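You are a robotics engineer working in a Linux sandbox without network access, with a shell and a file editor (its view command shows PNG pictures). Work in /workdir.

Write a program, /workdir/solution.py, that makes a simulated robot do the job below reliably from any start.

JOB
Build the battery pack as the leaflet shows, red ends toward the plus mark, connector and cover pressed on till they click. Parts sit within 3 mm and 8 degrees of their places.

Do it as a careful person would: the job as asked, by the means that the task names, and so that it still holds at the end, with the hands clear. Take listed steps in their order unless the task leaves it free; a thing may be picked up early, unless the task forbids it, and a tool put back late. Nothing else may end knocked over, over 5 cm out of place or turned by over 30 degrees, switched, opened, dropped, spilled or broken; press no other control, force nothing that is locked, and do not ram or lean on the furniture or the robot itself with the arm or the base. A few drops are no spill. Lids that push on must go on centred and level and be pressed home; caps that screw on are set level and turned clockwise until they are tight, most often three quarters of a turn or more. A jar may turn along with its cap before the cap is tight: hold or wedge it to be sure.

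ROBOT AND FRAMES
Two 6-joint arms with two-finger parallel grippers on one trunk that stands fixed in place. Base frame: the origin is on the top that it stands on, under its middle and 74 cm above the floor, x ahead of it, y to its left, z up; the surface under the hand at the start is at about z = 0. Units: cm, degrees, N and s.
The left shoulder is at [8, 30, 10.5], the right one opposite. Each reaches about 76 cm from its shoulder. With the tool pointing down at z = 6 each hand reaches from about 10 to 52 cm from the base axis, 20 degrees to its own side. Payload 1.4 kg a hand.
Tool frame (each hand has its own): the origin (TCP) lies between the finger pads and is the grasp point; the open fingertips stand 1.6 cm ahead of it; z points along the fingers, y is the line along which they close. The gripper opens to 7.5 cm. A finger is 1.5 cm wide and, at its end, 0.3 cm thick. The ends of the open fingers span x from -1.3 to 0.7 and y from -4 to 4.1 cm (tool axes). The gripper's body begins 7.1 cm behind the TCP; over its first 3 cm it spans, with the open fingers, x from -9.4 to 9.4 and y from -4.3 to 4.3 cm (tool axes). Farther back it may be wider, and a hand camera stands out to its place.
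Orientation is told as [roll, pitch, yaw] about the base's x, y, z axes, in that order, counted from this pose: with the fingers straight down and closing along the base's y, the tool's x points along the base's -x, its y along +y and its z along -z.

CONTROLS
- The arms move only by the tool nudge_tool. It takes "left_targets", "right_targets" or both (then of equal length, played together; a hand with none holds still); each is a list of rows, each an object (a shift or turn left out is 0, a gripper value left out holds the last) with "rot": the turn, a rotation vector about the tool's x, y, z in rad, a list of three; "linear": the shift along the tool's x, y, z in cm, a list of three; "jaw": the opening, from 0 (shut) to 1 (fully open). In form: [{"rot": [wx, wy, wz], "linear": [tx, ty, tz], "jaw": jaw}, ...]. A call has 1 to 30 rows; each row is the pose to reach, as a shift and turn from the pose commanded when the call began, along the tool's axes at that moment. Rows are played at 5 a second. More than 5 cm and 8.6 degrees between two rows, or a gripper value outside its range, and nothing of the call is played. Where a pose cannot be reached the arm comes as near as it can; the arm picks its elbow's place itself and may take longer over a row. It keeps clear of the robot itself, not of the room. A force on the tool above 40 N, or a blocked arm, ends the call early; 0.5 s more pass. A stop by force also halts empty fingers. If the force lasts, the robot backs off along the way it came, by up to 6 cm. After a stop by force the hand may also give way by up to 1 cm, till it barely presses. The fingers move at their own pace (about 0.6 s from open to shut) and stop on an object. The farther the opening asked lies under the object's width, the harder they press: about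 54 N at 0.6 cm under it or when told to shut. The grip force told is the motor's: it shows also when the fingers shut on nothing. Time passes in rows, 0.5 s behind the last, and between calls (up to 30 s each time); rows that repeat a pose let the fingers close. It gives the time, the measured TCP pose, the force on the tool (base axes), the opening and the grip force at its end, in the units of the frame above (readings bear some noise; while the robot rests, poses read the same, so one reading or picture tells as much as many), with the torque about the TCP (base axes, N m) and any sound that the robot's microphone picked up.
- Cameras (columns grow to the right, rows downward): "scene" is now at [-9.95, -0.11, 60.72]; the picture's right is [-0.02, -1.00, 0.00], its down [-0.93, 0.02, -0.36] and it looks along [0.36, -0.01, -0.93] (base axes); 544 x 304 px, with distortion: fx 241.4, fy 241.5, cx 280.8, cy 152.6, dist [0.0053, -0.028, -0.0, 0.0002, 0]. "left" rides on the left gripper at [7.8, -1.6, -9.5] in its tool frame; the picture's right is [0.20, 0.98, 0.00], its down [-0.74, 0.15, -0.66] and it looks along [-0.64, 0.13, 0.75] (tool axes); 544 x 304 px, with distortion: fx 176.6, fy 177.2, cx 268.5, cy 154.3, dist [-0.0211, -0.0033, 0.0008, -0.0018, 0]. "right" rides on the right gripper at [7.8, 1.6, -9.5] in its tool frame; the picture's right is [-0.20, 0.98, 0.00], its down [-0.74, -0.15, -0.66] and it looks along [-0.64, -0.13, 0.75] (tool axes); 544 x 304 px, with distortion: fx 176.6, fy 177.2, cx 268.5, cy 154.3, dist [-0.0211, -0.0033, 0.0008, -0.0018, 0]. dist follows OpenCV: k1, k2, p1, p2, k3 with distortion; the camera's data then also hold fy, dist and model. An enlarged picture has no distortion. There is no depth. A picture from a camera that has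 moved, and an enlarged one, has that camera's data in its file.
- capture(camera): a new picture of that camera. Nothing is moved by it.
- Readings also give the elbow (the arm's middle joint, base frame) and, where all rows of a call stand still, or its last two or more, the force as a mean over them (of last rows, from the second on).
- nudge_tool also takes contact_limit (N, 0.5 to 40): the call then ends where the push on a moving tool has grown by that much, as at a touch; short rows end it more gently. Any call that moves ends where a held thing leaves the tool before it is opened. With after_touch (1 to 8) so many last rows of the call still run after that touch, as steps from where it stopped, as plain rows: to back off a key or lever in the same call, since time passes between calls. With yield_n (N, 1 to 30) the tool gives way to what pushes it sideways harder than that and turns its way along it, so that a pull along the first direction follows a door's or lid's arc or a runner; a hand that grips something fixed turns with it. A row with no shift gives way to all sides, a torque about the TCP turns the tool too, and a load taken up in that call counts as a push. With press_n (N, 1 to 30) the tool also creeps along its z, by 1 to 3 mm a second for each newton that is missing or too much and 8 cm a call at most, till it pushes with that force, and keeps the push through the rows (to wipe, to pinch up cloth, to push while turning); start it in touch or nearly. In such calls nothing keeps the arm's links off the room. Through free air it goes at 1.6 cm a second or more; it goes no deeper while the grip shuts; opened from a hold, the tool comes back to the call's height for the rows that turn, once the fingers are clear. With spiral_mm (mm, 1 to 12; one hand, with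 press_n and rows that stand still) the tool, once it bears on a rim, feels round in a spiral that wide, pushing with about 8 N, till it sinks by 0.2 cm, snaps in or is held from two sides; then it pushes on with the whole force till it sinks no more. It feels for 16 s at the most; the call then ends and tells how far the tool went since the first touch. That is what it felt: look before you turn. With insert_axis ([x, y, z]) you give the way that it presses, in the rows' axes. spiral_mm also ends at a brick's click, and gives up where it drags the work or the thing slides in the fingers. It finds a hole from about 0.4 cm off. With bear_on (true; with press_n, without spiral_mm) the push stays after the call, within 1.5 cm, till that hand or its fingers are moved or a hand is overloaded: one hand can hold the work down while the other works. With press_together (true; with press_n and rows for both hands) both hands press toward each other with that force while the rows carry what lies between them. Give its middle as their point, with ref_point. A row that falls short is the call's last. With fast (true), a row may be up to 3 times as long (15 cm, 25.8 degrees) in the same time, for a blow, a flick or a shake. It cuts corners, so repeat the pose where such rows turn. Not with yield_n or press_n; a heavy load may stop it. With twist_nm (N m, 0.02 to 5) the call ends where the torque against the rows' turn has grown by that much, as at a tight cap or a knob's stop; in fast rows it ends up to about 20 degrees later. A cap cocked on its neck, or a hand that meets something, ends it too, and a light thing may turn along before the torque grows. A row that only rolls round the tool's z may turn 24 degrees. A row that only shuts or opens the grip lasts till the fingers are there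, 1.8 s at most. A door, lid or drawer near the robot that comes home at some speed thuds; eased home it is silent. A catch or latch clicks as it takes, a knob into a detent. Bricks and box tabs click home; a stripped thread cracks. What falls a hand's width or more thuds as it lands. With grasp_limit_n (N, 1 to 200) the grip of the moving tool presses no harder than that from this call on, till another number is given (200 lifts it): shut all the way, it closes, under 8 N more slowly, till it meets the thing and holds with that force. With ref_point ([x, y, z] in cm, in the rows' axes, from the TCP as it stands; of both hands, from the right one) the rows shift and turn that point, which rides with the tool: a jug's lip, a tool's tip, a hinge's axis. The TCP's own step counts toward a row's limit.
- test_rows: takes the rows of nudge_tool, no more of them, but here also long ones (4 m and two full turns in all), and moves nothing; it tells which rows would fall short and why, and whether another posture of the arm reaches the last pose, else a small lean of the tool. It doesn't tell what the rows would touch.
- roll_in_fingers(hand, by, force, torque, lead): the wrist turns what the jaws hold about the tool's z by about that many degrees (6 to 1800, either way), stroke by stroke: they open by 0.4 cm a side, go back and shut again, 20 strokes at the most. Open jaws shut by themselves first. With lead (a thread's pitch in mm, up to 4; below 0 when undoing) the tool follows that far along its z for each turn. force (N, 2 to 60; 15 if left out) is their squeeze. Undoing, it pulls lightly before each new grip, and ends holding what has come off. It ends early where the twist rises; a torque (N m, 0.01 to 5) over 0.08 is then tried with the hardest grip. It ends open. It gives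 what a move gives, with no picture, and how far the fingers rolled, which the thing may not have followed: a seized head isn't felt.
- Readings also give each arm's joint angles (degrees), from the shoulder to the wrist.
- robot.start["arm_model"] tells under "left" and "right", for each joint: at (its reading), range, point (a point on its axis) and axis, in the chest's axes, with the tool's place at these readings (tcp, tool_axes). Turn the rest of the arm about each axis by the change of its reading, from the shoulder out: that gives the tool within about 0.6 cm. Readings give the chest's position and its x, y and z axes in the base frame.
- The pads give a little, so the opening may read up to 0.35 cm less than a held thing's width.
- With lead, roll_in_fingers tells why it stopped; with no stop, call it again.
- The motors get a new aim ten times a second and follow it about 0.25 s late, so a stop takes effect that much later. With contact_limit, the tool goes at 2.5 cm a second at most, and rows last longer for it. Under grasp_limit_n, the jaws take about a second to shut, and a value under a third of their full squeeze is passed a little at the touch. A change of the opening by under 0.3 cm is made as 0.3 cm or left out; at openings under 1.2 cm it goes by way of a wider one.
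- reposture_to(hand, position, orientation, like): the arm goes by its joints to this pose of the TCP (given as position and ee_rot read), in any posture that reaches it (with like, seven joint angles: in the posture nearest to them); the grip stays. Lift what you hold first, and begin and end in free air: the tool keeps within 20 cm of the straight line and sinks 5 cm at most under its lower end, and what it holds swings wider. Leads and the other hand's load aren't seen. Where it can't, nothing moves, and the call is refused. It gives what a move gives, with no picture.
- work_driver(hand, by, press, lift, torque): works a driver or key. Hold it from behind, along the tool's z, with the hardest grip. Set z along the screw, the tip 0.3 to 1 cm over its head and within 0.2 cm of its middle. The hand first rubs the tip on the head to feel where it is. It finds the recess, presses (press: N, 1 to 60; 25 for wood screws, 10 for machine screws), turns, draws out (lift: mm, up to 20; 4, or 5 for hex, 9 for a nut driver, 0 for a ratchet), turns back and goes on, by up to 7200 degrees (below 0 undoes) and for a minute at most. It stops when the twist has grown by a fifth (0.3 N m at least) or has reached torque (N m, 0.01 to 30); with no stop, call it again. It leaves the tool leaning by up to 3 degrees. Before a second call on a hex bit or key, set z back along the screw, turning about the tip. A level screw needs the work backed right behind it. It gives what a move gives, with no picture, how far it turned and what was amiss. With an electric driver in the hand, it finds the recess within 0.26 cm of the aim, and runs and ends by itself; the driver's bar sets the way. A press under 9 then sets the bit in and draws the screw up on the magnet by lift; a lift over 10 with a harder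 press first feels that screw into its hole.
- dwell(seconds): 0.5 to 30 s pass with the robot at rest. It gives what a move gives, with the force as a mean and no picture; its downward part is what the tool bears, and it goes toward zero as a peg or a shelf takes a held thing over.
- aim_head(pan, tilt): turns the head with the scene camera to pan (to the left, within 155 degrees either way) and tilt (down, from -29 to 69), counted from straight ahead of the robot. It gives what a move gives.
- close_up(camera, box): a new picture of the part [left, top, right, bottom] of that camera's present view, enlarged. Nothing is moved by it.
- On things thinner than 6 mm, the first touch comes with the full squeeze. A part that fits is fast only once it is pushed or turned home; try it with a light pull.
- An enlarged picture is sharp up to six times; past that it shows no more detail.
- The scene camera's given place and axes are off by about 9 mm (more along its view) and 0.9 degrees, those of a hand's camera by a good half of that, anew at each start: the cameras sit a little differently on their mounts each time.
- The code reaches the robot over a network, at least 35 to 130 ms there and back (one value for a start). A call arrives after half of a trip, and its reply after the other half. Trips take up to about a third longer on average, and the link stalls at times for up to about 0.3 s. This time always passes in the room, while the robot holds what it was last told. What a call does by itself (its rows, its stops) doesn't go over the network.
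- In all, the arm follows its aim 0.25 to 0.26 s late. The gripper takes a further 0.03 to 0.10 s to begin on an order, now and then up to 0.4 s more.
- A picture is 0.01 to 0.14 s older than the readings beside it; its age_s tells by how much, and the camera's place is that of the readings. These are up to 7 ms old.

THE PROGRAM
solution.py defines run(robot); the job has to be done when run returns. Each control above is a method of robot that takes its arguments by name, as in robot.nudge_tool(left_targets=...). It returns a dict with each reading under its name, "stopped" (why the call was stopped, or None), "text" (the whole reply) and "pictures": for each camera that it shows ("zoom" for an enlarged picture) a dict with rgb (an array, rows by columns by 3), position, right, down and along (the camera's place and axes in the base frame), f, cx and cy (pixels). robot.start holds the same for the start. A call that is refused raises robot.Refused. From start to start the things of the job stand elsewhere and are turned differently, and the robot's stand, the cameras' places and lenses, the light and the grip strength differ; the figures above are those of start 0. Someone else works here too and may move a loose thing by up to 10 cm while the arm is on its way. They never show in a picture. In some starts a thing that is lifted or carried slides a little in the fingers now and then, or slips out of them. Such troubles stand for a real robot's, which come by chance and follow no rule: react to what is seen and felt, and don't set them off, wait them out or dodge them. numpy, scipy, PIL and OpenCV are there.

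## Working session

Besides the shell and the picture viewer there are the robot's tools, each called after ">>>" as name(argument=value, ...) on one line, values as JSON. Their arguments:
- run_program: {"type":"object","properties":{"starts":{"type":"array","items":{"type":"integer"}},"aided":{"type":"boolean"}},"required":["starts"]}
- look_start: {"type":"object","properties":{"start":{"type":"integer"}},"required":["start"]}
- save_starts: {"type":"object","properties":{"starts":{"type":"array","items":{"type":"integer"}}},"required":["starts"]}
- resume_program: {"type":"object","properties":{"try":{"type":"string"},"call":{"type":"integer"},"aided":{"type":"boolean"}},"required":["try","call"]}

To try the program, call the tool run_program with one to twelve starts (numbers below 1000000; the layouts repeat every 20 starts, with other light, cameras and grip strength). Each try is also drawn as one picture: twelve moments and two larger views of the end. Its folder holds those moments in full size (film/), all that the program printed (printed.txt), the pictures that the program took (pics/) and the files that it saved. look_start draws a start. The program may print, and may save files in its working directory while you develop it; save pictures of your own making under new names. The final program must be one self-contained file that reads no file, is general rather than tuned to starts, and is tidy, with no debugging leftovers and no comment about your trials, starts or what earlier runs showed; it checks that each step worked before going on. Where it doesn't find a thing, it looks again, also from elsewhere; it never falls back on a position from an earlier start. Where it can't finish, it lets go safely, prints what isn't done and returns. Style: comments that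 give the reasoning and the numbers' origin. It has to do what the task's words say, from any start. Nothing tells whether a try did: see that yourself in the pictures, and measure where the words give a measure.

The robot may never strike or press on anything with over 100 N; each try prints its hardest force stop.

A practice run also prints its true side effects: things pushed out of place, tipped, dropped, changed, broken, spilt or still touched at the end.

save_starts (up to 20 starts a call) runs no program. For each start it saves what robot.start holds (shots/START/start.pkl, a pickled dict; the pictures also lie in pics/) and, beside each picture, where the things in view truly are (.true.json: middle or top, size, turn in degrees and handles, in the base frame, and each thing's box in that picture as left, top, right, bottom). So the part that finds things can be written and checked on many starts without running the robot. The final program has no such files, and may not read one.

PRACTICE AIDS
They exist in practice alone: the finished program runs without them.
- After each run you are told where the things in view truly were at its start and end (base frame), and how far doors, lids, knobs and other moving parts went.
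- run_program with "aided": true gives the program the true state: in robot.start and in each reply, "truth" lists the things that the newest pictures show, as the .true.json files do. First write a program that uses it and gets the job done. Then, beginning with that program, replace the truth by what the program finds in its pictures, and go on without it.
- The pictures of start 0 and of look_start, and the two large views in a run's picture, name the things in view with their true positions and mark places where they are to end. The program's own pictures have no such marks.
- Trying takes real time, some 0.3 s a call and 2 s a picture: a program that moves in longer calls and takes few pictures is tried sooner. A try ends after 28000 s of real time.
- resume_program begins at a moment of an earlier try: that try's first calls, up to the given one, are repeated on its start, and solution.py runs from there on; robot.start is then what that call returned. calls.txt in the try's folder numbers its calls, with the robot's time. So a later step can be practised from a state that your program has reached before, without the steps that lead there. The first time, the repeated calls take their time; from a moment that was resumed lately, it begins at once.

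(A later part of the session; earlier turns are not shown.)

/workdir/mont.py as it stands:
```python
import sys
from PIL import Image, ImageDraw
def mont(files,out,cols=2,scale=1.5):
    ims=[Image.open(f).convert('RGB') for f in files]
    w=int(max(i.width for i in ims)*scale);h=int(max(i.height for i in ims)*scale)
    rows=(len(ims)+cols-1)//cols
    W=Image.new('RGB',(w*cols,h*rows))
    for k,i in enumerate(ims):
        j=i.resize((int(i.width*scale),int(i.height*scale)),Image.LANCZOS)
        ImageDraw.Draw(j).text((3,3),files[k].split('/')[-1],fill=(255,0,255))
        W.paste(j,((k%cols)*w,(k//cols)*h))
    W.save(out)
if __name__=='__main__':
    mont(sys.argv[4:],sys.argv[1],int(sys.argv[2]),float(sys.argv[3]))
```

View /tmp/o.png

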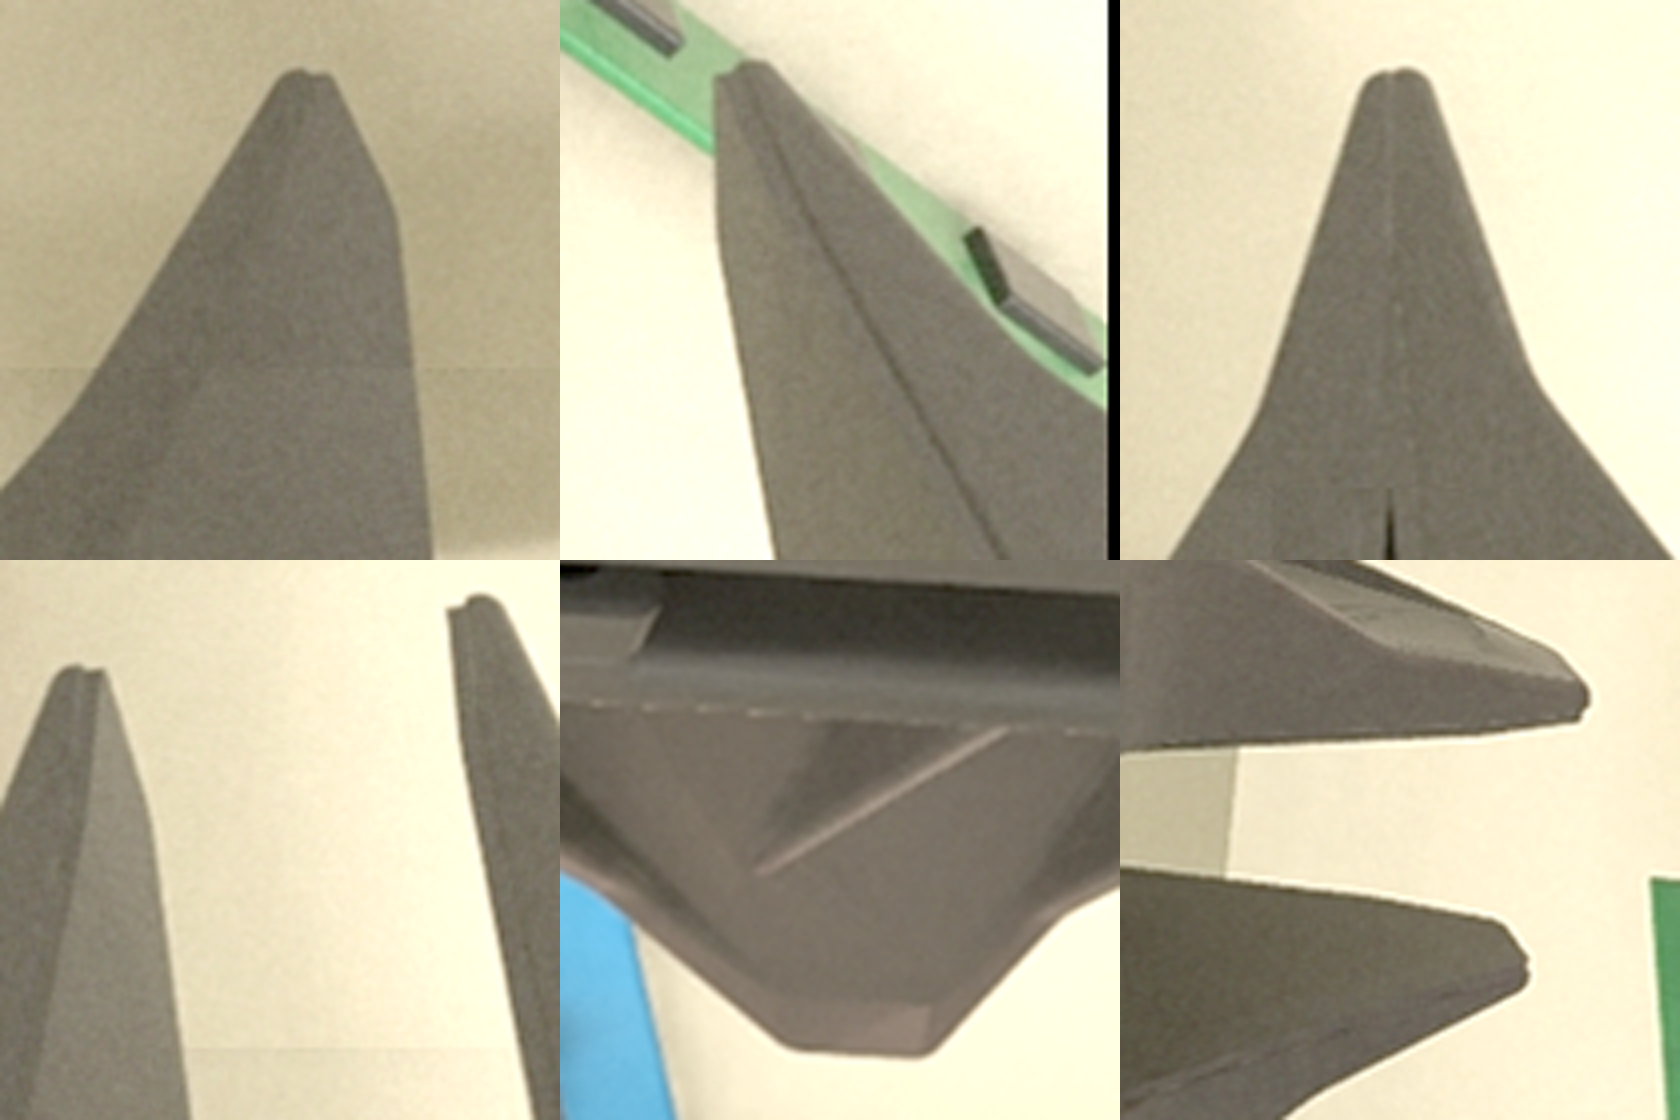

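```bash
cd /workdir; ls; ls dev dev/src runs; wc -l dev/src/*.py dev/*.py; cat dev/src/00_head.py dev/src/10_shapes.py
```

```text
dev
mont.py
pics
runs
shots
solution.py
start0
dev:
ba0.pkl
ba0.py
ba1.pkl
ba1.py
ba1_pre.pkl
col.py
cs.pkl
exp0.py
lib.py
model.py
src
t1.py
t2.py
tomo.py
tools.py

dev/src:
00_head.py
10_shapes.py
20_vision.py

runs:
002_start1
003_start2
004_start7
005_start7
006_start7
   73 dev/src/00_head.py
  159 dev/src/10_shapes.py
  199 dev/src/20_vision.py
   35 dev/ba0.py
   76 dev/ba1.py
   13 dev/col.py
   79 dev/exp0.py
   20 dev/lib.py
   38 dev/model.py
   16 dev/t1.py
   12 dev/t2.py
   23 dev/tomo.py
   34 dev/tools.py
  777 total
"""Builds the battery pack: board, four contact plates, six cells, connector, cover.

The seats leave about half a millimetre of play and the arms are read some millimetres
wrong, so nothing is placed by the readings alone. Shape models of the jig and the parts
are fitted to the edges in enlarged pictures; the hand camera then tells where the held
part stands over its seat, and the arm is corrected until both agree.

All poses are 4 x 4 matrices in the jig's frame: origin on the table under the middle of
the case, z up, y along the case toward the minus mark. Units: cm, degrees, N.
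"""
import itertools

import cv2
import numpy as np
from scipy.spatial import ConvexHull
from scipy.spatial.transform import Rotation

X, Y, Z = np.eye(3)
inv = np.linalg.inv
norm = np.linalg.norm


# ---------------------------------------------------------------------------- geometry

def frame(at=(0, 0, 0), axes=np.eye(3)):
    """The pose with this origin and these axes (as columns)."""
    pose = np.eye(4)
    pose[:3, :3], pose[:3, 3] = axes, at
    return pose


def turn(vector):
    """The pose that turns by this rotation vector (degrees)."""
    return frame(axes=Rotation.from_rotvec(np.radians(vector)).as_matrix())


def turn_of(pose):
    """The rotation vector (degrees) of a pose."""
    return Rotation.from_matrix(pose[:3, :3]).as_rotvec(degrees=True)


def carry(pose, points):
    """Points of a pose's frame, told in the frame around it."""
    return np.asarray(points, float) @ pose[:3, :3].T + pose[:3, 3]


def shifted(pose, by):
    """The pose moved by a vector of the frame around it."""
    return frame(by) @ pose


def displaced(step, pivot):
    """The motion that shifts by step[:3] and turns by step[3:], in and about a pivot pose."""
    return pivot @ frame(step[:3]) @ turn(step[3:]) @ inv(pivot)


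def between(a, b):
    """Shift and turn, in the outer frame's axes, that bring pose a to pose b."""
    return np.r_[b[:3, 3] - a[:3, 3], turn_of(b @ inv(a))]


def moved(pose, step):
    """The pose shifted and turned (about its own origin) in the outer frame's axes."""
    return displaced(step, frame(pose[:3, 3])) @ pose


def unit(v):
    return v / np.maximum(norm(v, axis=-1, keepdims=True), 1e-9)


def angle(a, b):
    return np.degrees(np.arccos(np.clip(unit(a) @ unit(b), -1, 1)))


# ------------------------------------------------------------------------------ shapes

# Colours of upward faces as the cameras show them, with the table counted as 1, 1, 1.
TABLE, WHITE, STEEL = (1, 1, 1), (1.15, 1.2, 1.3), (1, 1, 1.05)
BLACK, DARK, PINK = (.33, .34, .38), (.2, .2, .22), (1.08, .84, 1.01)
JIG_BLUE, BLUE, RED = (.2, .6, 1), (.35, .5, 1.04), (1.02, .32, .31)
TEAL, GREEN, YELLOW = (.32, .85, .85), (.25, .55, .36), (1.15, .88, .25)


class Solid:
    """A convex piece of one colour. A print lies flat on another piece and hides nothing."""

    def __init__(self, corners, colour, radius=0., is_print=False):
        corners = np.array(corners, float)
        self.corners, self.colour = corners, np.array(colour, float)
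        self.radius, self.is_print = radius, is_print
        hull = ConvexHull(corners)
        _, first, face = np.unique(np.round(hull.equations, 4) + 0., axis=0,
                                   return_index=True, return_inverse=True)
        self.planes, face = hull.equations[first], face.ravel()
        self.edges = []         # both ends and the normals of both faces
        for i, (triangle, neighbours) in enumerate(zip(hull.simplices, hull.neighbors)):
            for k, j in enumerate(neighbours):
                if face[i] < face[j]:
                    self.edges.append([*corners[np.delete(triangle, k)],
                                       self.planes[face[i], :3], self.planes[face[j], :3]])


def box(x, y, z, colour, **options):
    return Solid(list(itertools.product(x, y, z)), colour, **options)


def centred(size, colour, **options):
    return box(*[(-s / 2, s / 2) for s in size], colour, **options)


def prism(axis, span, middle, radius, colour, sides=24, **options):
    """A cylinder along one axis; middle holds its other two coordinates."""
    ring = [(middle[0] + radius * np.cos(a), middle[1] + radius * np.sin(a))
            for a in np.linspace(0, 2 * np.pi, sides, endpoint=False)]
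    return Solid([np.insert(p, axis, s) for p in ring for s in span], colour, **options)


class Shape:
    """A rigid thing made of solids."""

    def __init__(self, solids):
        self.bulk = [s for s in solids if not s.is_print]
        corners = np.vstack([s.corners for s in self.bulk])
        self.low, self.high = corners.min(0), corners.max(0)
        self.size = self.high - self.low
        self.box = np.array(list(itertools.product(*zip(self.low, self.high))))
        most = max(len(s.planes) for s in self.bulk)
        self.planes = np.array([np.resize(s.planes, (most, 4)) for s in self.bulk], np.float32)
        self.colours = np.array([s.colour for s in self.bulk])
        ordered = self.bulk + [s for s in solids if s.is_print]
        self.edges = np.array([e for s in ordered for e in s.edges])
        self.owner = np.array([i for i, s in enumerate(ordered) for _ in s.edges])
        self.edge_colour = np.array([s.colour for s in ordered])[self.owner]
        self.edge_radius = np.array([s.radius for s in ordered])[self.owner]
        self.edge_is_print = self.owner >= len(self.bulk)

    def cast(self, pose, eye, rays, skip=None):
        """Distance and colour at which rays meet the shape; skip names a solid for each ray."""
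        depth, colour = np.full(len(rays), np.inf), np.zeros((len(rays), 3))
        eye, rays = carry(inv(pose), eye), rays @ pose[:3, :3] + 1e-9
        ends = (np.array([self.low, self.high])[:, None] - eye) / rays
        near = np.flatnonzero(np.maximum(ends.min(0).max(1), 0) <= ends.max(0).min(1))
        if not len(near):
            return depth, colour
        solids, faces, _ = self.planes.shape
        flat = self.planes.transpose(1, 0, 2).reshape(-1, 4)
        slope = (flat[:, :3] @ rays[near].T.astype(np.float32)).reshape(faces, solids, -1)
        slope[slope == 0] = 1e-9
        meet = -(flat @ np.append(eye, 1).astype(np.float32)).reshape(faces, solids, 1) / slope
        entries = np.where(slope < 0, meet, -np.inf)
        enter, leave = entries.max(0), np.where(slope > 0, meet, np.inf).min(0)
        enter[(enter > leave) | (enter < 0)] = np.inf
        index = np.arange(len(near))
        if skip is not None:
            own = skip[near] < solids
            enter[skip[near][own], index[own]] = np.inf
        solid = enter.argmin(0)
        normal = self.planes[solid, entries[:, solid, index].argmax(0), :3] @ pose[:3, :3].T
        depth[near], colour[near] = enter[solid, index], lit(self.colours[solid], normal)
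        return depth, colour


def lit(colour, normal):
    """The light comes from above: upright faces show about half as bright."""
    return colour * (.5 + .5 * np.clip(normal[:, 2:], -.3, 1))


# The jig and the case, measured from enlarged pictures taken all round them.
JIG_TOP, FLOOR, RIM = .8, .98, 1.88
RIB_X, CHANNEL_PITCH, PLATE_PITCH = -.372, 2.2, 7.1
BOARD_X, SOCKET_Y, SOCKET_RIM = 2.4, -12.35, 1.48


def rib(x, y, top=RIM, lead=(1, 1, 1, 1)):
    """A wall of the case, with a lead-in of 0.09 x 0.14 on its -x, +x, -y, +y sides."""
    x, y, cut = sorted(x), sorted(y), .09 * np.array(lead)
    crest = (x[0] + cut[0], x[1] - cut[1]), (y[0] + cut[2], y[1] - cut[3]), (top,)
    return Solid([*itertools.product(x, y, (FLOOR, top - .14)), *itertools.product(*crest)], BLACK)


def jig_shape():
    ink = (JIG_TOP, JIG_TOP + .003)
    solids = [box((-5.08, 4.35), (-14.49, 14.49), (0, JIG_TOP), JIG_BLUE, radius=.2),
              box((-4.77, -3.37), (-11.453, -9.853), ink, RED, is_print=True),
              box((-3.946, -3.546), (10.257, 11.091), ink, WHITE, is_print=True),
              box((-2.95, 2.95), (-13.25, 11.2), (JIG_TOP, FLOOR), BLACK),
              box((1.975, 2.105), (-10.9, 10.9), (FLOOR, 1.66), BLACK)]
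    solids += [prism(2, ink, (x, y), .304, STEEL, sides=16, is_print=True)
               for x in (-4.518, 3.785) for y in (-13.92, 13.92)]
    for x in RIB_X + CHANNEL_PITCH * np.arange(-1, 2):
        for y in PLATE_PITCH * np.arange(-1, 2):
            solids.append(rib((x - .154, x + .154), (y - 3.312, y + 3.312)))
    for s in (-1, 1):
        inward = (s > 0, s < 0)
        solids += [rib((2.7 * s, 2.95 * s), (-11.2, 11.2), lead=inward + (0, 0)),
                   rib((-2.7, 2.7), (10.9 * s, 11.2 * s), lead=(0, 0) + inward),
                   rib((2.105, 2.7), (6.06 * s, 6.675 * s), lead=(0, 0) + inward)]
        for t in (-1, 1):
            solids += [rib((1.2 * s, 1.8 * s), SOCKET_Y + t * np.array([.636, .848]),
                           SOCKET_RIM, (0, 0, t > 0, t < 0)),
                       rib((1.835 * s, 2.047 * s), SOCKET_Y + t * np.array([.3, .6]),
                           SOCKET_RIM, inward + (0, 0))]
    return Shape(solids)


# Every part has its origin in its middle, x along its length and z up as it is built in;
# the fingers close along its y. The red end of a cell and of the cover is at +x.

def board_shape():
    return Shape([centred((12, .16, 1.8), GREEN, radius=.03)])


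def plate_shape(colour):
    return Shape([centred((4.5, .4, 1.8), colour, radius=.04)])


def cell_shape():
    return Shape([prism(0, (-3.25, 2.15), (0, 0), .903, TEAL),
                  prism(0, (2.15, 3.25), (0, 0), .903, RED)])


def connector_shape():
    return Shape([centred((3.6, 1.2, 1.6), YELLOW, radius=.12)])


def cover_shape():
    return Shape([centred((22.4, 5.9, 1.2), BLACK, radius=.05)])


JIG = jig_shape()
TABLE_TOP = Shape([box((-200, 200), (-200, 200), (-1, 0), TABLE)])
```

```bash
cd /workdir; cat dev/src/20_vision.py dev/lib.py dev/t1.py; cat dev/exp0.py
```

```text
# ------------------------------------------------------------------- fitting to pictures

def camera_pose(picture):
    """The pose of a camera in the base frame, as the robot reads it."""
    axes = np.array([picture[k] for k in ("right", "down", "along")]).T
    return frame(picture["position"], Rotation.from_matrix(axes).as_matrix())


def chroma(colour):
    """Red-green and yellow-blue content, whatever the brightness."""
    r, g, b = np.moveaxis(colour, -1, 0)
    return np.stack([r - g, (r + g) / 2 - b], -1) / ((r + g + b)[..., None] / 3 + .08)


def contrast(step):
    """A colour step with its brightness counted down: shadows change that the most."""
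    return step - .5 * step.mean(-1, keepdims=True)


class View:
    """One picture without distortion, its colours divided by the table's."""

    def __init__(self, picture, white, pose):
        rgb, self.f = picture["rgb"], picture["f"]
        self.centre = np.array([picture["cx"], picture["cy"]])
        if "dist" in picture:
            lens = [np.array([[self.f, 0, self.centre[0]], [0, fy, self.centre[1]], [0, 0, 1]])
                    for fy in (picture["fy"], self.f)]
            rgb = cv2.undistort(rgb, lens[0], np.array(picture["dist"], float), None, lens[1])
        self.image = (rgb / white).astype(np.float32)
        self.size = np.array(rgb.shape[1::-1])
        self.pose = pose

    def project(self, points):
        local = carry(inv(self.pose), points)
        return self.f * local[..., :2] / np.maximum(local[..., 2:], 1e-3) + self.centre

    def shows(self, pixels, margin=2):
        return ((pixels > margin) & (pixels < self.size - 1 - margin)).all(-1)

    def sample(self, pixels, blur=.7):
        image = cv2.GaussianBlur(self.image, (0, 0), blur)
        pixels = pixels.astype(np.float32)
        return cv2.remap(image, pixels[..., 0], pixels[..., 1], cv2.INTER_LINEAR,
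                         borderMode=cv2.BORDER_REPLICATE)


def cast_all(things, eye, rays):
    """Distance and colour at which rays first meet any of the (shape, pose) pairs."""
    depth, colour = np.full(len(rays), np.inf), np.ones((len(rays), 3))
    for shape, pose in things:
        d, c = shape.cast(pose, eye, rays)
        colour[d < depth] = c[d < depth]
        depth = np.minimum(depth, d)
    return depth, colour


def outline(shape, pose, view, others, spacing):
    """Points on the edges that the view should show.

    Gives the points, the edge's normal in the picture, and the colours expected before
    and behind the edge along that normal.
    """
    eye = view.pose[:3, 3]
    ends, normals = carry(pose, shape.edges[:, :2]), shape.edges[:, 2:] @ pose[:3, :3].T
    facing = np.einsum("eki,ei->ek", normals, unit(eye - ends.mean(1)))
    order = np.argsort(-facing, axis=1)
    normals = np.take_along_axis(normals, order[..., None], 1)
    crease = facing.min(1) > 0
    # A rounded crease shows no sharp line, and a print has no height to show one.
    wanted = (facing.max(1) > 0) & ~(crease & (shape.edge_is_print | (shape.edge_radius > .06)))
    along = ends[:, 1] - ends[:, 0]
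    sight = ends.mean(1) - eye
    pixels = view.f * norm(np.cross(along, unit(sight)), axis=1) / norm(sight, axis=1)
    count = np.where(wanted & (pixels > 1.5), np.clip(np.round(pixels / spacing), 1, 200), 0)
    count = count.astype(int)
    e = np.repeat(np.arange(len(count)), count)
    share = (np.arange(len(e)) - np.repeat(np.cumsum(count) - count, count) + .5) / count[e]
    points = ends[e, 0] + along[e] * share[:, None]
    seen = view.shows(view.project(points))
    e, points = e[seen], points[seen]
    front, back, along, crease = normals[e, 0], normals[e, 1], unit(along[e]), crease[e]
    # 'out' leads across the line of sight, away from the face that is turned to the camera.
    out = unit(np.cross(points - eye, along))
    out *= np.sign(np.sum(out * (back - front * np.sum(front * back, 1)[:, None]), 1))[:, None]
    bulge = np.where(crease[:, None], unit(front + back), out)
    points = points + shape.edge_radius[e, None] * (bulge - front - back)
    distance = norm(points - eye, axis=1)
    rays = unit(points + out * (distance / view.f * .7)[:, None] - eye)
    depth, behind = cast_all(others, eye, rays)
    own_depth, own_colour = shape.cast(pose, eye, rays, skip=shape.owner[e])
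    behind[own_depth < depth] = own_colour[own_depth < depth]
    behind[crease] = lit(shape.edge_colour[e], back)[crease]
    before = lit(shape.edge_colour[e], front)
    seen = np.minimum(depth, own_depth) > distance * (1 - 3 / view.f) - .02
    seen &= norm(behind - before, axis=1) > .12 * norm(behind + before, axis=1) / 2
    tangent = unit(view.project(points + .01 * along) - view.project(points))
    normal = tangent[:, ::-1] * (1, -1)
    side = np.sum(normal * (view.project(points + .01 * out) - view.project(points)), 1)
    return points[seen], (normal * np.sign(side)[:, None])[seen], before[seen], behind[seen]


def edge_candidates(view, pixels, normal, before, behind, reach):
    """Places along each normal (in pixels) where the picture has the expected colour step,
    each with a score from 0 to 1."""
    step = max(1., reach / 14)
    offsets = step * np.arange(-np.ceil(reach / step) - 3, np.ceil(reach / step) + 3.5)
    line = pixels[:, None] + normal[:, None] * offsets[:, None]
    aside = normal[:, None, ::-1] * (1.5, -1.5)
    strips = view.sample(np.vstack([line - aside, line, line + aside]), .7 * step)
    profile = strips.reshape(3, *line.shape[:2], 3).mean(0)
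    rise = contrast(profile[:, 2:] - profile[:, :-2])
    strength = norm(rise, axis=2)
    low, mid, high = strength[:, 1:-3], strength[:, 2:-2], strength[:, 3:-1]
    place = offsets[3:-3] + step * .5 * (low - high) / np.minimum(low - 2 * mid + high, -1e-6)
    agree = np.einsum("nki,ni->nk", unit(rise[:, 2:-2]), unit(contrast(behind - before)))
    # Under 0.012 a step is grain; from 0.05 on (a tenth of the case's grey) it is sure.
    score = ((mid >= low) & (mid > high)) * np.clip((mid - .012) / .04, 0, 1)
    score *= np.clip(agree, 0, 1) ** 3 * view.shows(line[:, 3:-3], 1)
    for side, colour in ((profile[:, 1:-5], before), (profile[:, 5:-1], behind)):
        expected = chroma(colour)[:, None]
        score *= np.exp(-.5 * (norm(chroma(side) - expected, axis=2)
                               / (.25 + .3 * norm(expected, axis=2))) ** 2)
    best = np.argsort(-score, axis=1)[:, :6]
    return np.take_along_axis(place, best, 1), np.take_along_axis(score, best, 1)


class Fit:
    """The pose of a shape in some views, found from a guess that may be off by `spread`.

    spread holds three shifts and three turns, in and about the pivot pose. `quality` is the
    share of the expected edges that were found and `error` the spread that remains.
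    """

    def __init__(self, shape, guess, views, others, spread, pivot=None, reaches=(10, 4, 2.5)):
        self.pivot = frame(guess[:3, 3]) if pivot is None else pivot
        self.spread = np.array(spread, float)
        self.step, self.pose = np.zeros(6), guess
        self.quality, self.count, self.error = 0., 0, self.spread
        for stage, reach in enumerate(reaches):
            found = [self.measure(shape, view, others, reach) for view in views]
            found = [f for f in found if f]
            if not found:
                self.quality = 0.
                return
            lever, place, score = (np.vstack(column) for column in zip(*found))
            self.solve(lever, place, score, reach, search=stage == 0 and reach > 5)
            self.pose = displaced(self.step, self.pivot) @ guess

    def measure(self, shape, view, others, reach):
        """For each edge point: its pixels per unit of step, and its candidates."""
        points, normal, before, behind = outline(shape, self.pose, view, others, 4 + reach / 5)
        if len(points) < 4:
            return None
        pixels = view.project(points)
        pivot = self.pivot @ frame(self.step[:3])
        lever = [np.sum((view.project(carry(displaced(1e-3 * axis, pivot), points)) - pixels)
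                        * normal, 1) * 1e3 for axis in np.eye(6)]
        return np.array(lever).T, *edge_candidates(view, pixels, normal, before, behind, reach)

    def solve(self, lever, place, score, reach, search):
        """Pulls the edges to their candidates, ever more narrowly."""
        prior = np.diag(1 / self.spread ** 2)
        # Neighbouring points share their errors, so many of them count for little more.
        worth = min(1., 150 / len(lever))

        def pull(step, width):
            miss = place - (lever @ step)[:, None]
            weight = score * np.exp(-.5 * (miss / width) ** 2)
            return miss, weight, weight.sum(1)

        def merit(step, width):
            total = self.step + step
            return worth * np.log(.1 + pull(step, width)[2]).sum() - .5 * total @ prior @ total

        def settle(step, widths):
            for width in widths:
                miss, weight, total = pull(step, width)
                trust = worth * total / (total + .1) / max(width / 2, .4) ** 2
                stiffness = lever.T @ (lever * trust[:, None]) + prior
                aim = (weight * miss).sum(1) / (total + 1e-9)
                step = step + np.linalg.solve(
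                    stiffness, lever.T @ (trust * aim) - prior @ (self.step + step))
            return step, stiffness

        last = max(.7, reach / 8)
        starts = [(np.zeros(6), reach / 2)]
        if search:      # a likely wrong neighbour is ruled out by trying many starting poses
            trials = np.random.default_rng(0).normal(size=(400, 6)) * self.spread
            ranked = sorted(trials, key=lambda trial: -merit(trial, reach / 5))
            starts += [(trial, reach / 4) for trial in ranked[:8]]
        results = [settle(step, np.geomspace(width, last, 10)) for step, width in starts]
        step, stiffness = max(results, key=lambda result: merit(result[0], last))
        self.step = self.step + step
        self.count = len(lever)
        self.quality = np.mean(pull(step, max(last, 1.))[2] > .15)
        self.error = np.sqrt(np.diag(inv(stiffness)))

import glob,os,sys,pickle,time,json
for _f in sorted(glob.glob('/workdir/dev/src/*.py')): exec(compile(open(_f).read(),_f,'exec'))
from PIL import Image
np.set_printoptions(precision=3,suppress=True,linewidth=170)
def load(run): return pickle.load(open(glob.glob(f'/workdir/runs/{run}*/log.pkl')[0],'rb'))
def bytag(log,tag,name='close_up'): return [list(e[2]['pictures'].values())[0] for e in log if e[0]==name and e[1]['tag']==tag]
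def draw(view,items,others=(),s=2,g=.65,sp=2.5):
    im=np.clip(view.image/max(1.,np.percentile(view.image,99.5)),0,1)**g
    im=cv2.resize((im*255).astype(np.uint8),None,fx=s,fy=s,interpolation=cv2.INTER_CUBIC)
    cols=[(255,255,0),(255,0,255),(0,255,0),(255,0,0)]
    for i,(sh,po) in enumerate(items):
        pts=outline(sh,po,view,[o for o in list(others)+list(items) if o[1] is not po],sp)[0]
        for u in np.round((view.project(pts)+.5)*s-.5).astype(int):
            if 0<=u[0]<im.shape[1] and 0<=u[1]<im.shape[0]: im[u[1],u[0]]=cols[i%4]
    return im
def sheet(ims,cols,out='/tmp/o.png'):
    h=max(i.shape[0] for i in ims);w=max(i.shape[1] for i in ims);rows=(len(ims)+cols-1)//cols
    W=np.zeros((h*rows,w*cols,3),np.uint8)
    for k,i in enumerate(ims): W[k//cols*h:k//cols*h+i.shape[0],k%cols*w:k%cols*w+i.shape[1]]=i
    Image.fromarray(W).save(out)
from lib import *
L=load('005');L2=load('006');Cs,P=pickle.load(open('ba1.pkl','rb'))
W=np.array([185,171,138.]);rng=np.random.default_rng(1)
I=np.eye(4);tab=[(TABLE_TOP,I)]
for t in 'abcdefghijklmno':
    LL=L if t<'k' else L2
    pic=bytag(LL,t,'capture')[0];C=shifted(camera_pose(pic),[-38.6,10,0])
    t0=time.time()
    v=View(pic,W,C);f=Fit(JIG,I,[v],tab,[.7,.7,.7,3,3,3],frame(C[:3,3]),reaches=(28,12,5,2.5))
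    C1=inv(f.pose)@C;t1=time.time()
    vs=[View(p,W,C1) for p in bytag(LL,t)]
    f2=Fit(JIG,I,vs,tab,[.3,.3,.3,1,1,1],frame(C1[:3,3]),reaches=(5,2.5))
    C2=inv(f2.pose)@C1
    print(t,'%.2f %.2f'%(f.quality,f2.quality),f.count,f2.count,'wide-zoom',between(C2,C1),'zoom-ba',between(Cs[t],C2),'%.2f %.2f'%(t1-t0,time.time()-t1))
    Cs[t]=C2
pickle.dump(Cs,open('cs.pkl','wb'))
import numpy as np, pickle, time
from scipy.spatial.transform import Rotation as Rot
R0=np.diag([-1.,1,-1])
def rpy2R(rpy): return Rot.from_euler('xyz',rpy,degrees=True).as_matrix()@R0
def T(R,p):
    M=np.eye(4);M[:3,:3]=R;M[:3,3]=p;return M
def pose(p,rpy): return T(rpy2R(rpy),p)
class Bot:
    def __init__(s,robot):
        s.r=robot; s.log=[('start',None,robot.start,0)]; s.last=robot.start
        s.cmd={h:s.meas(h) for h in('left','right')}
    def meas(s,h): return pose(s.last[h+'_position'],s.last[h+'_ee_rot'])
    def call(s,name,tag=None,**k):
        t=time.time(); r=getattr(s.r,name)(**k); dt=time.time()-t
        s.log.append((name,dict(k,tag=tag,cmd={h:v.copy() for h,v in s.cmd.items()}),r,dt))
        if 'left_position' in r or 'right_position' in r: s.last={**s.last,**r}
        if name!="close_up" and name!="capture" and r["stopped"]: print(len(s.log)-1,name,tag,'%.2f'%dt,list(r.get('pictures',{}).keys()),r['stopped'])
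        return r
    def go(s,h,G,jaw=None,step=3.,hold=1,tag=None,**k):
        D=np.linalg.inv(s.cmd[h])@G
        rv=Rot.from_matrix(D[:3,:3]).as_rotvec(); t=D[:3,3]
        n=int(max(1,np.ceil(np.linalg.norm(t)/step),np.ceil(np.degrees(np.linalg.norm(rv))/7)))
        rows=[]
        for i in list(range(1,n+1))+[n]*hold:
            row={'rot':list(map(float,rv*i/n)),'linear':list(map(float,t*i/n))}
            if jaw is not None: row['jaw']=jaw
            rows.append(row)
        s.cmd[h]=G.copy()
        r=s.call('nudge_tool',tag=tag,**{h+'_targets':rows},**k)
        E=np.linalg.inv(G)@s.meas(h)
        if 0: print("   err",np.round(s.meas(h)[:3,3]-G[:3,3],2),np.round(np.degrees(G[:3,:3]@Rot.from_matrix(E[:3,:3]).as_rotvec()),1),s.last[h+'_wrist_force'],s.last[h+'_joint angles'])
        return r
    def save(s): pickle.dump(s.log,open('log.pkl','wb'))

class Kin:
    def __init__(s,start,h):
        m=start['arm_model'][h]; k=[0,1,3,4,5,6]
        s.at=np.array(m['at'])[k]; s.rng=np.array(m['range'])[k]
        s.pt=np.array(m['point'])[k]+np.array(start['chest position']); s.ax=np.array(m['axis'])[k]
        s.ax/=np.linalg.norm(s.ax,axis=1)[:,None]
        s.M=T(Rot.from_matrix(np.array(m['tool_axes']).T).as_matrix(),np.array(m['tcp'])+np.array(start['chest position']))
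    def fk(s,q,jac=False):
        A=np.eye(4);ax=[];pt=[]
        Rs=Rot.from_rotvec(s.ax*np.radians(q-s.at)[:,None]).as_matrix()
        for i in range(6):
            ax.append(A[:3,:3]@s.ax[i]);pt.append(A[:3,:3]@s.pt[i]+A[:3,3])
            A=A@T(Rs[i],s.pt[i]-Rs[i]@s.pt[i])
        A=A@s.M
        if not jac: return A
        ax=np.array(ax);pt=np.array(pt)
        return A,np.vstack([np.cross(ax,A[:3,3]-pt).T,ax.T])
    def ik(s,G,q):
        q=np.array(q,float)
        for _ in range(60):
            A,J=s.fk(q,True)
            e=np.r_[G[:3,3]-A[:3,3],20*Rot.from_matrix(G[:3,:3]@A[:3,:3].T).as_rotvec()]
            if np.linalg.norm(e)<1e-3: break
            J[3:]*=20
            d=np.degrees(np.linalg.solve(J.T@J+.3*np.eye(6),J.T@e)); d*=min(1,20/np.abs(d).max())
            q=np.clip(q+d,s.rng[:,0]+1,s.rng[:,1]-1)
        return q,np.linalg.norm(e)
def q6(r,h): return np.array(r[h+'_joint angles'])[[0,1,3,4,5,6]]
def campose(p): return T(Rot.from_matrix(np.array([p['right'],p['down'],p['along']]).T).as_matrix(),p['position'])
def proj_full(p,Xc):
    x=Xc[:,0]/Xc[:,2];y=Xc[:,1]/Xc[:,2];k1,k2,p1,p2,k3=p['dist'];r2=x*x+y*y;g=1+k1*r2+k2*r2*r2
    return np.c_[p['f']*(x*g+2*p1*x*y+p2*(r2+2*x*x))+p['cx'],p['fy']*(y*g+p1*(r2+2*y*y)+2*p2*x*y)+p['cy']]
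def cover(b,cam,tag,pts,w=110,maxn=14):
    p=b.call('capture',tag=tag,camera=cam)['pictures'][cam]
    C=np.linalg.inv(campose(p));Xc=np.array(pts)@C[:3,:3].T+C[:3,3];Xc=Xc[Xc[:,2]>2]
    Xc=Xc[np.hypot(Xc[:,0],Xc[:,1])<1.9*Xc[:,2]]
    uv=proj_full(p,Xc);uv=uv[(uv[:,0]>0)&(uv[:,0]<544)&(uv[:,1]>0)&(uv[:,1]<304)]
    h=w*304/544;lo=np.maximum(uv.min(0)-8,0);hi=np.minimum(uv.max(0)+8,[544,304])
    nx=int(np.ceil((hi[0]-lo[0])/w/.92));ny=int(np.ceil((hi[1]-lo[1])/h/.92))
    for y in np.linspace(lo[1],hi[1]-h,ny):
        for x in np.linspace(lo[0],hi[0]-w,nx):
            x=np.clip(x,0,544-w);y=np.clip(y,0,304-h)
            if ((uv[:,0]>x-5)&(uv[:,0]<x+w+5)&(uv[:,1]>y-5)&(uv[:,1]<y+h+5)).any():
                b.call('close_up',tag=tag,camera=cam,box=[float(x),float(y),float(x+w),float(y+h)])
def grid(x0,x1,y0,y1,z): return np.array([[x,y,z] for x in np.linspace(x0,x1,12) for y in np.linspace(y0,y1,30)])
```

```bash
cd /workdir; python3 mont.py /tmp/o.png 2 2 shots/7/pics/000_scene.png shots/0/pics/000_scene.png shots/7/pics/000_right.png shots/7/pics/000_left.png; cat dev/tools.py dev/t2.py; ls runs/006_start7 | head -20; ls shots/7 shots/7/pics
```

```text
import numpy as np, pickle, cv2
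from PIL import Image
def load(run): return pickle.load(open(f'/workdir/runs/{run}/log.pkl','rb'))
def stitch(pics,f=None):
    f=f or pics[0]['f']
    ext=np.array([[(-p['cx'])/p['f'],(-p['cy'])/p['f'],(p['rgb'].shape[1]-1-p['cx'])/p['f'],(p['rgb'].shape[0]-1-p['cy'])/p['f']] for p in pics])
    x0,y0=ext[:,:2].min(0);x1,y1=ext[:,2:].max(0)
    W,H=int((x1-x0)*f),int((y1-y0)*f);cx,cy=-x0*f,-y0*f
    out=np.zeros((H,W,3),np.uint8)
    for p in pics:
        s=f/p['f'];M=np.array([[s,0,cx-s*p['cx']],[0,s,cy-s*p['cy']]])
        im=cv2.warpAffine(p['rgb'],M,(W,H),flags=cv2.INTER_CUBIC,borderMode=cv2.BORDER_REPLICATE)
        m=cv2.warpAffine(np.ones(p['rgb'].shape[:2],np.uint8),M,(W,H),flags=cv2.INTER_NEAREST)>0
        out[m]=im[m]
    q=dict(pics[0]);q.update(rgb=out,f=f,cx=cx,cy=cy);return q
def bytag(log,tag): return [e[2]['pictures']['zoom'] for e in log if e[0]=='close_up' and e[1]['tag']==tag]
def gam(im,g=0.6): return (255*(im/255.)**g).astype(np.uint8)
from scipy.spatial.transform import Rotation as Rot
def T(R,p):
    M=np.eye(4);M[:3,:3]=R;M[:3,3]=p;return M
def campose(p): return T(Rot.from_matrix(np.array([p['right'],p['down'],p['along']]).T).as_matrix(),p['position'])
def proj(p,C,X):
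    Xc=(np.asarray(X,float)-C[:3,3])@C[:3,:3]
    return np.stack([p['f']*Xc[...,0]/Xc[...,2]+p['cx'],p['f']*Xc[...,1]/Xc[...,2]+p['cy']],-1)
def rect(p,C,x0,x1,y0,y1,z,s=50,grid=1,g=.65):
    ys=np.arange(y1,y0,-1/s);xs=np.arange(x1,x0,-1/s)
    Y,X=np.meshgrid(ys,xs);uv=proj(p,C,np.stack([X,Y,np.full_like(X,z)],-1)).astype(np.float32)
    im=gam(cv2.remap(p['rgb'],uv[...,0],uv[...,1],cv2.INTER_CUBIC),g).copy()
    if grid:
        for y in np.arange(np.ceil(y0/grid)*grid,y1,grid):
            u=int(round((y1-y)*s));im[::6,min(u,im.shape[1]-1)]=(255,255,0);cv2.putText(im,'%g'%round(y,2),(u+2,12),0,.4,(255,0,0),1)
        for x in np.arange(np.ceil(x0/grid)*grid,x1,grid):
            v=int(round((x1-x)*s));im[min(v,im.shape[0]-1),::6]=(255,255,0);cv2.putText(im,'%g'%round(x,2),(2,v-2),0,.4,(255,0,0),1)
    return im
from lib import *
import tools
L=load('006')
def crop(t,c,r,s):
    P=bytag(L,t);q=tools.stitch(P,f=np.median([p['f'] for p in P]));x,y=c
    im=q['rgb'][y-r:y+r,x-r:x+r];print(t,q['f'],q['cx'],q['cy'])
    return cv2.resize(tools.gam(np.clip(im*1.5,0,255),.6),None,fx=s,fy=s,interpolation=cv2.INTER_CUBIC)
sheet([crop('F1',(300,180),70,4),crop('F1',(680,120),70,4),crop('F0',(475,150),70,4),crop('F0.25',(475,150),70,4),crop('G1',(300,400),70,4),crop('G2',(210,240),70,4)],3)
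s=L[0][2]
for h in('left','right'):
    R=Rotation.from_euler('xyz',s[h+'_ee_rot'],degrees=True).as_matrix()@np.diag([-1,1,-1]);Tt=frame(s[h+'_position'],R)
    print(inv(Tt)@camera_pose(s['pictures'][h]))
calls.txt
film
film.png
log.pkl
pics
printed.txt
solution.py
shots/7:
pics
start.pkl

shots/7/pics:
000_left.json
000_left.png
000_left.true.json
000_right.json
000_right.png
000_right.true.json
000_scene.json
000_scene.png
000_scene.true.json
```

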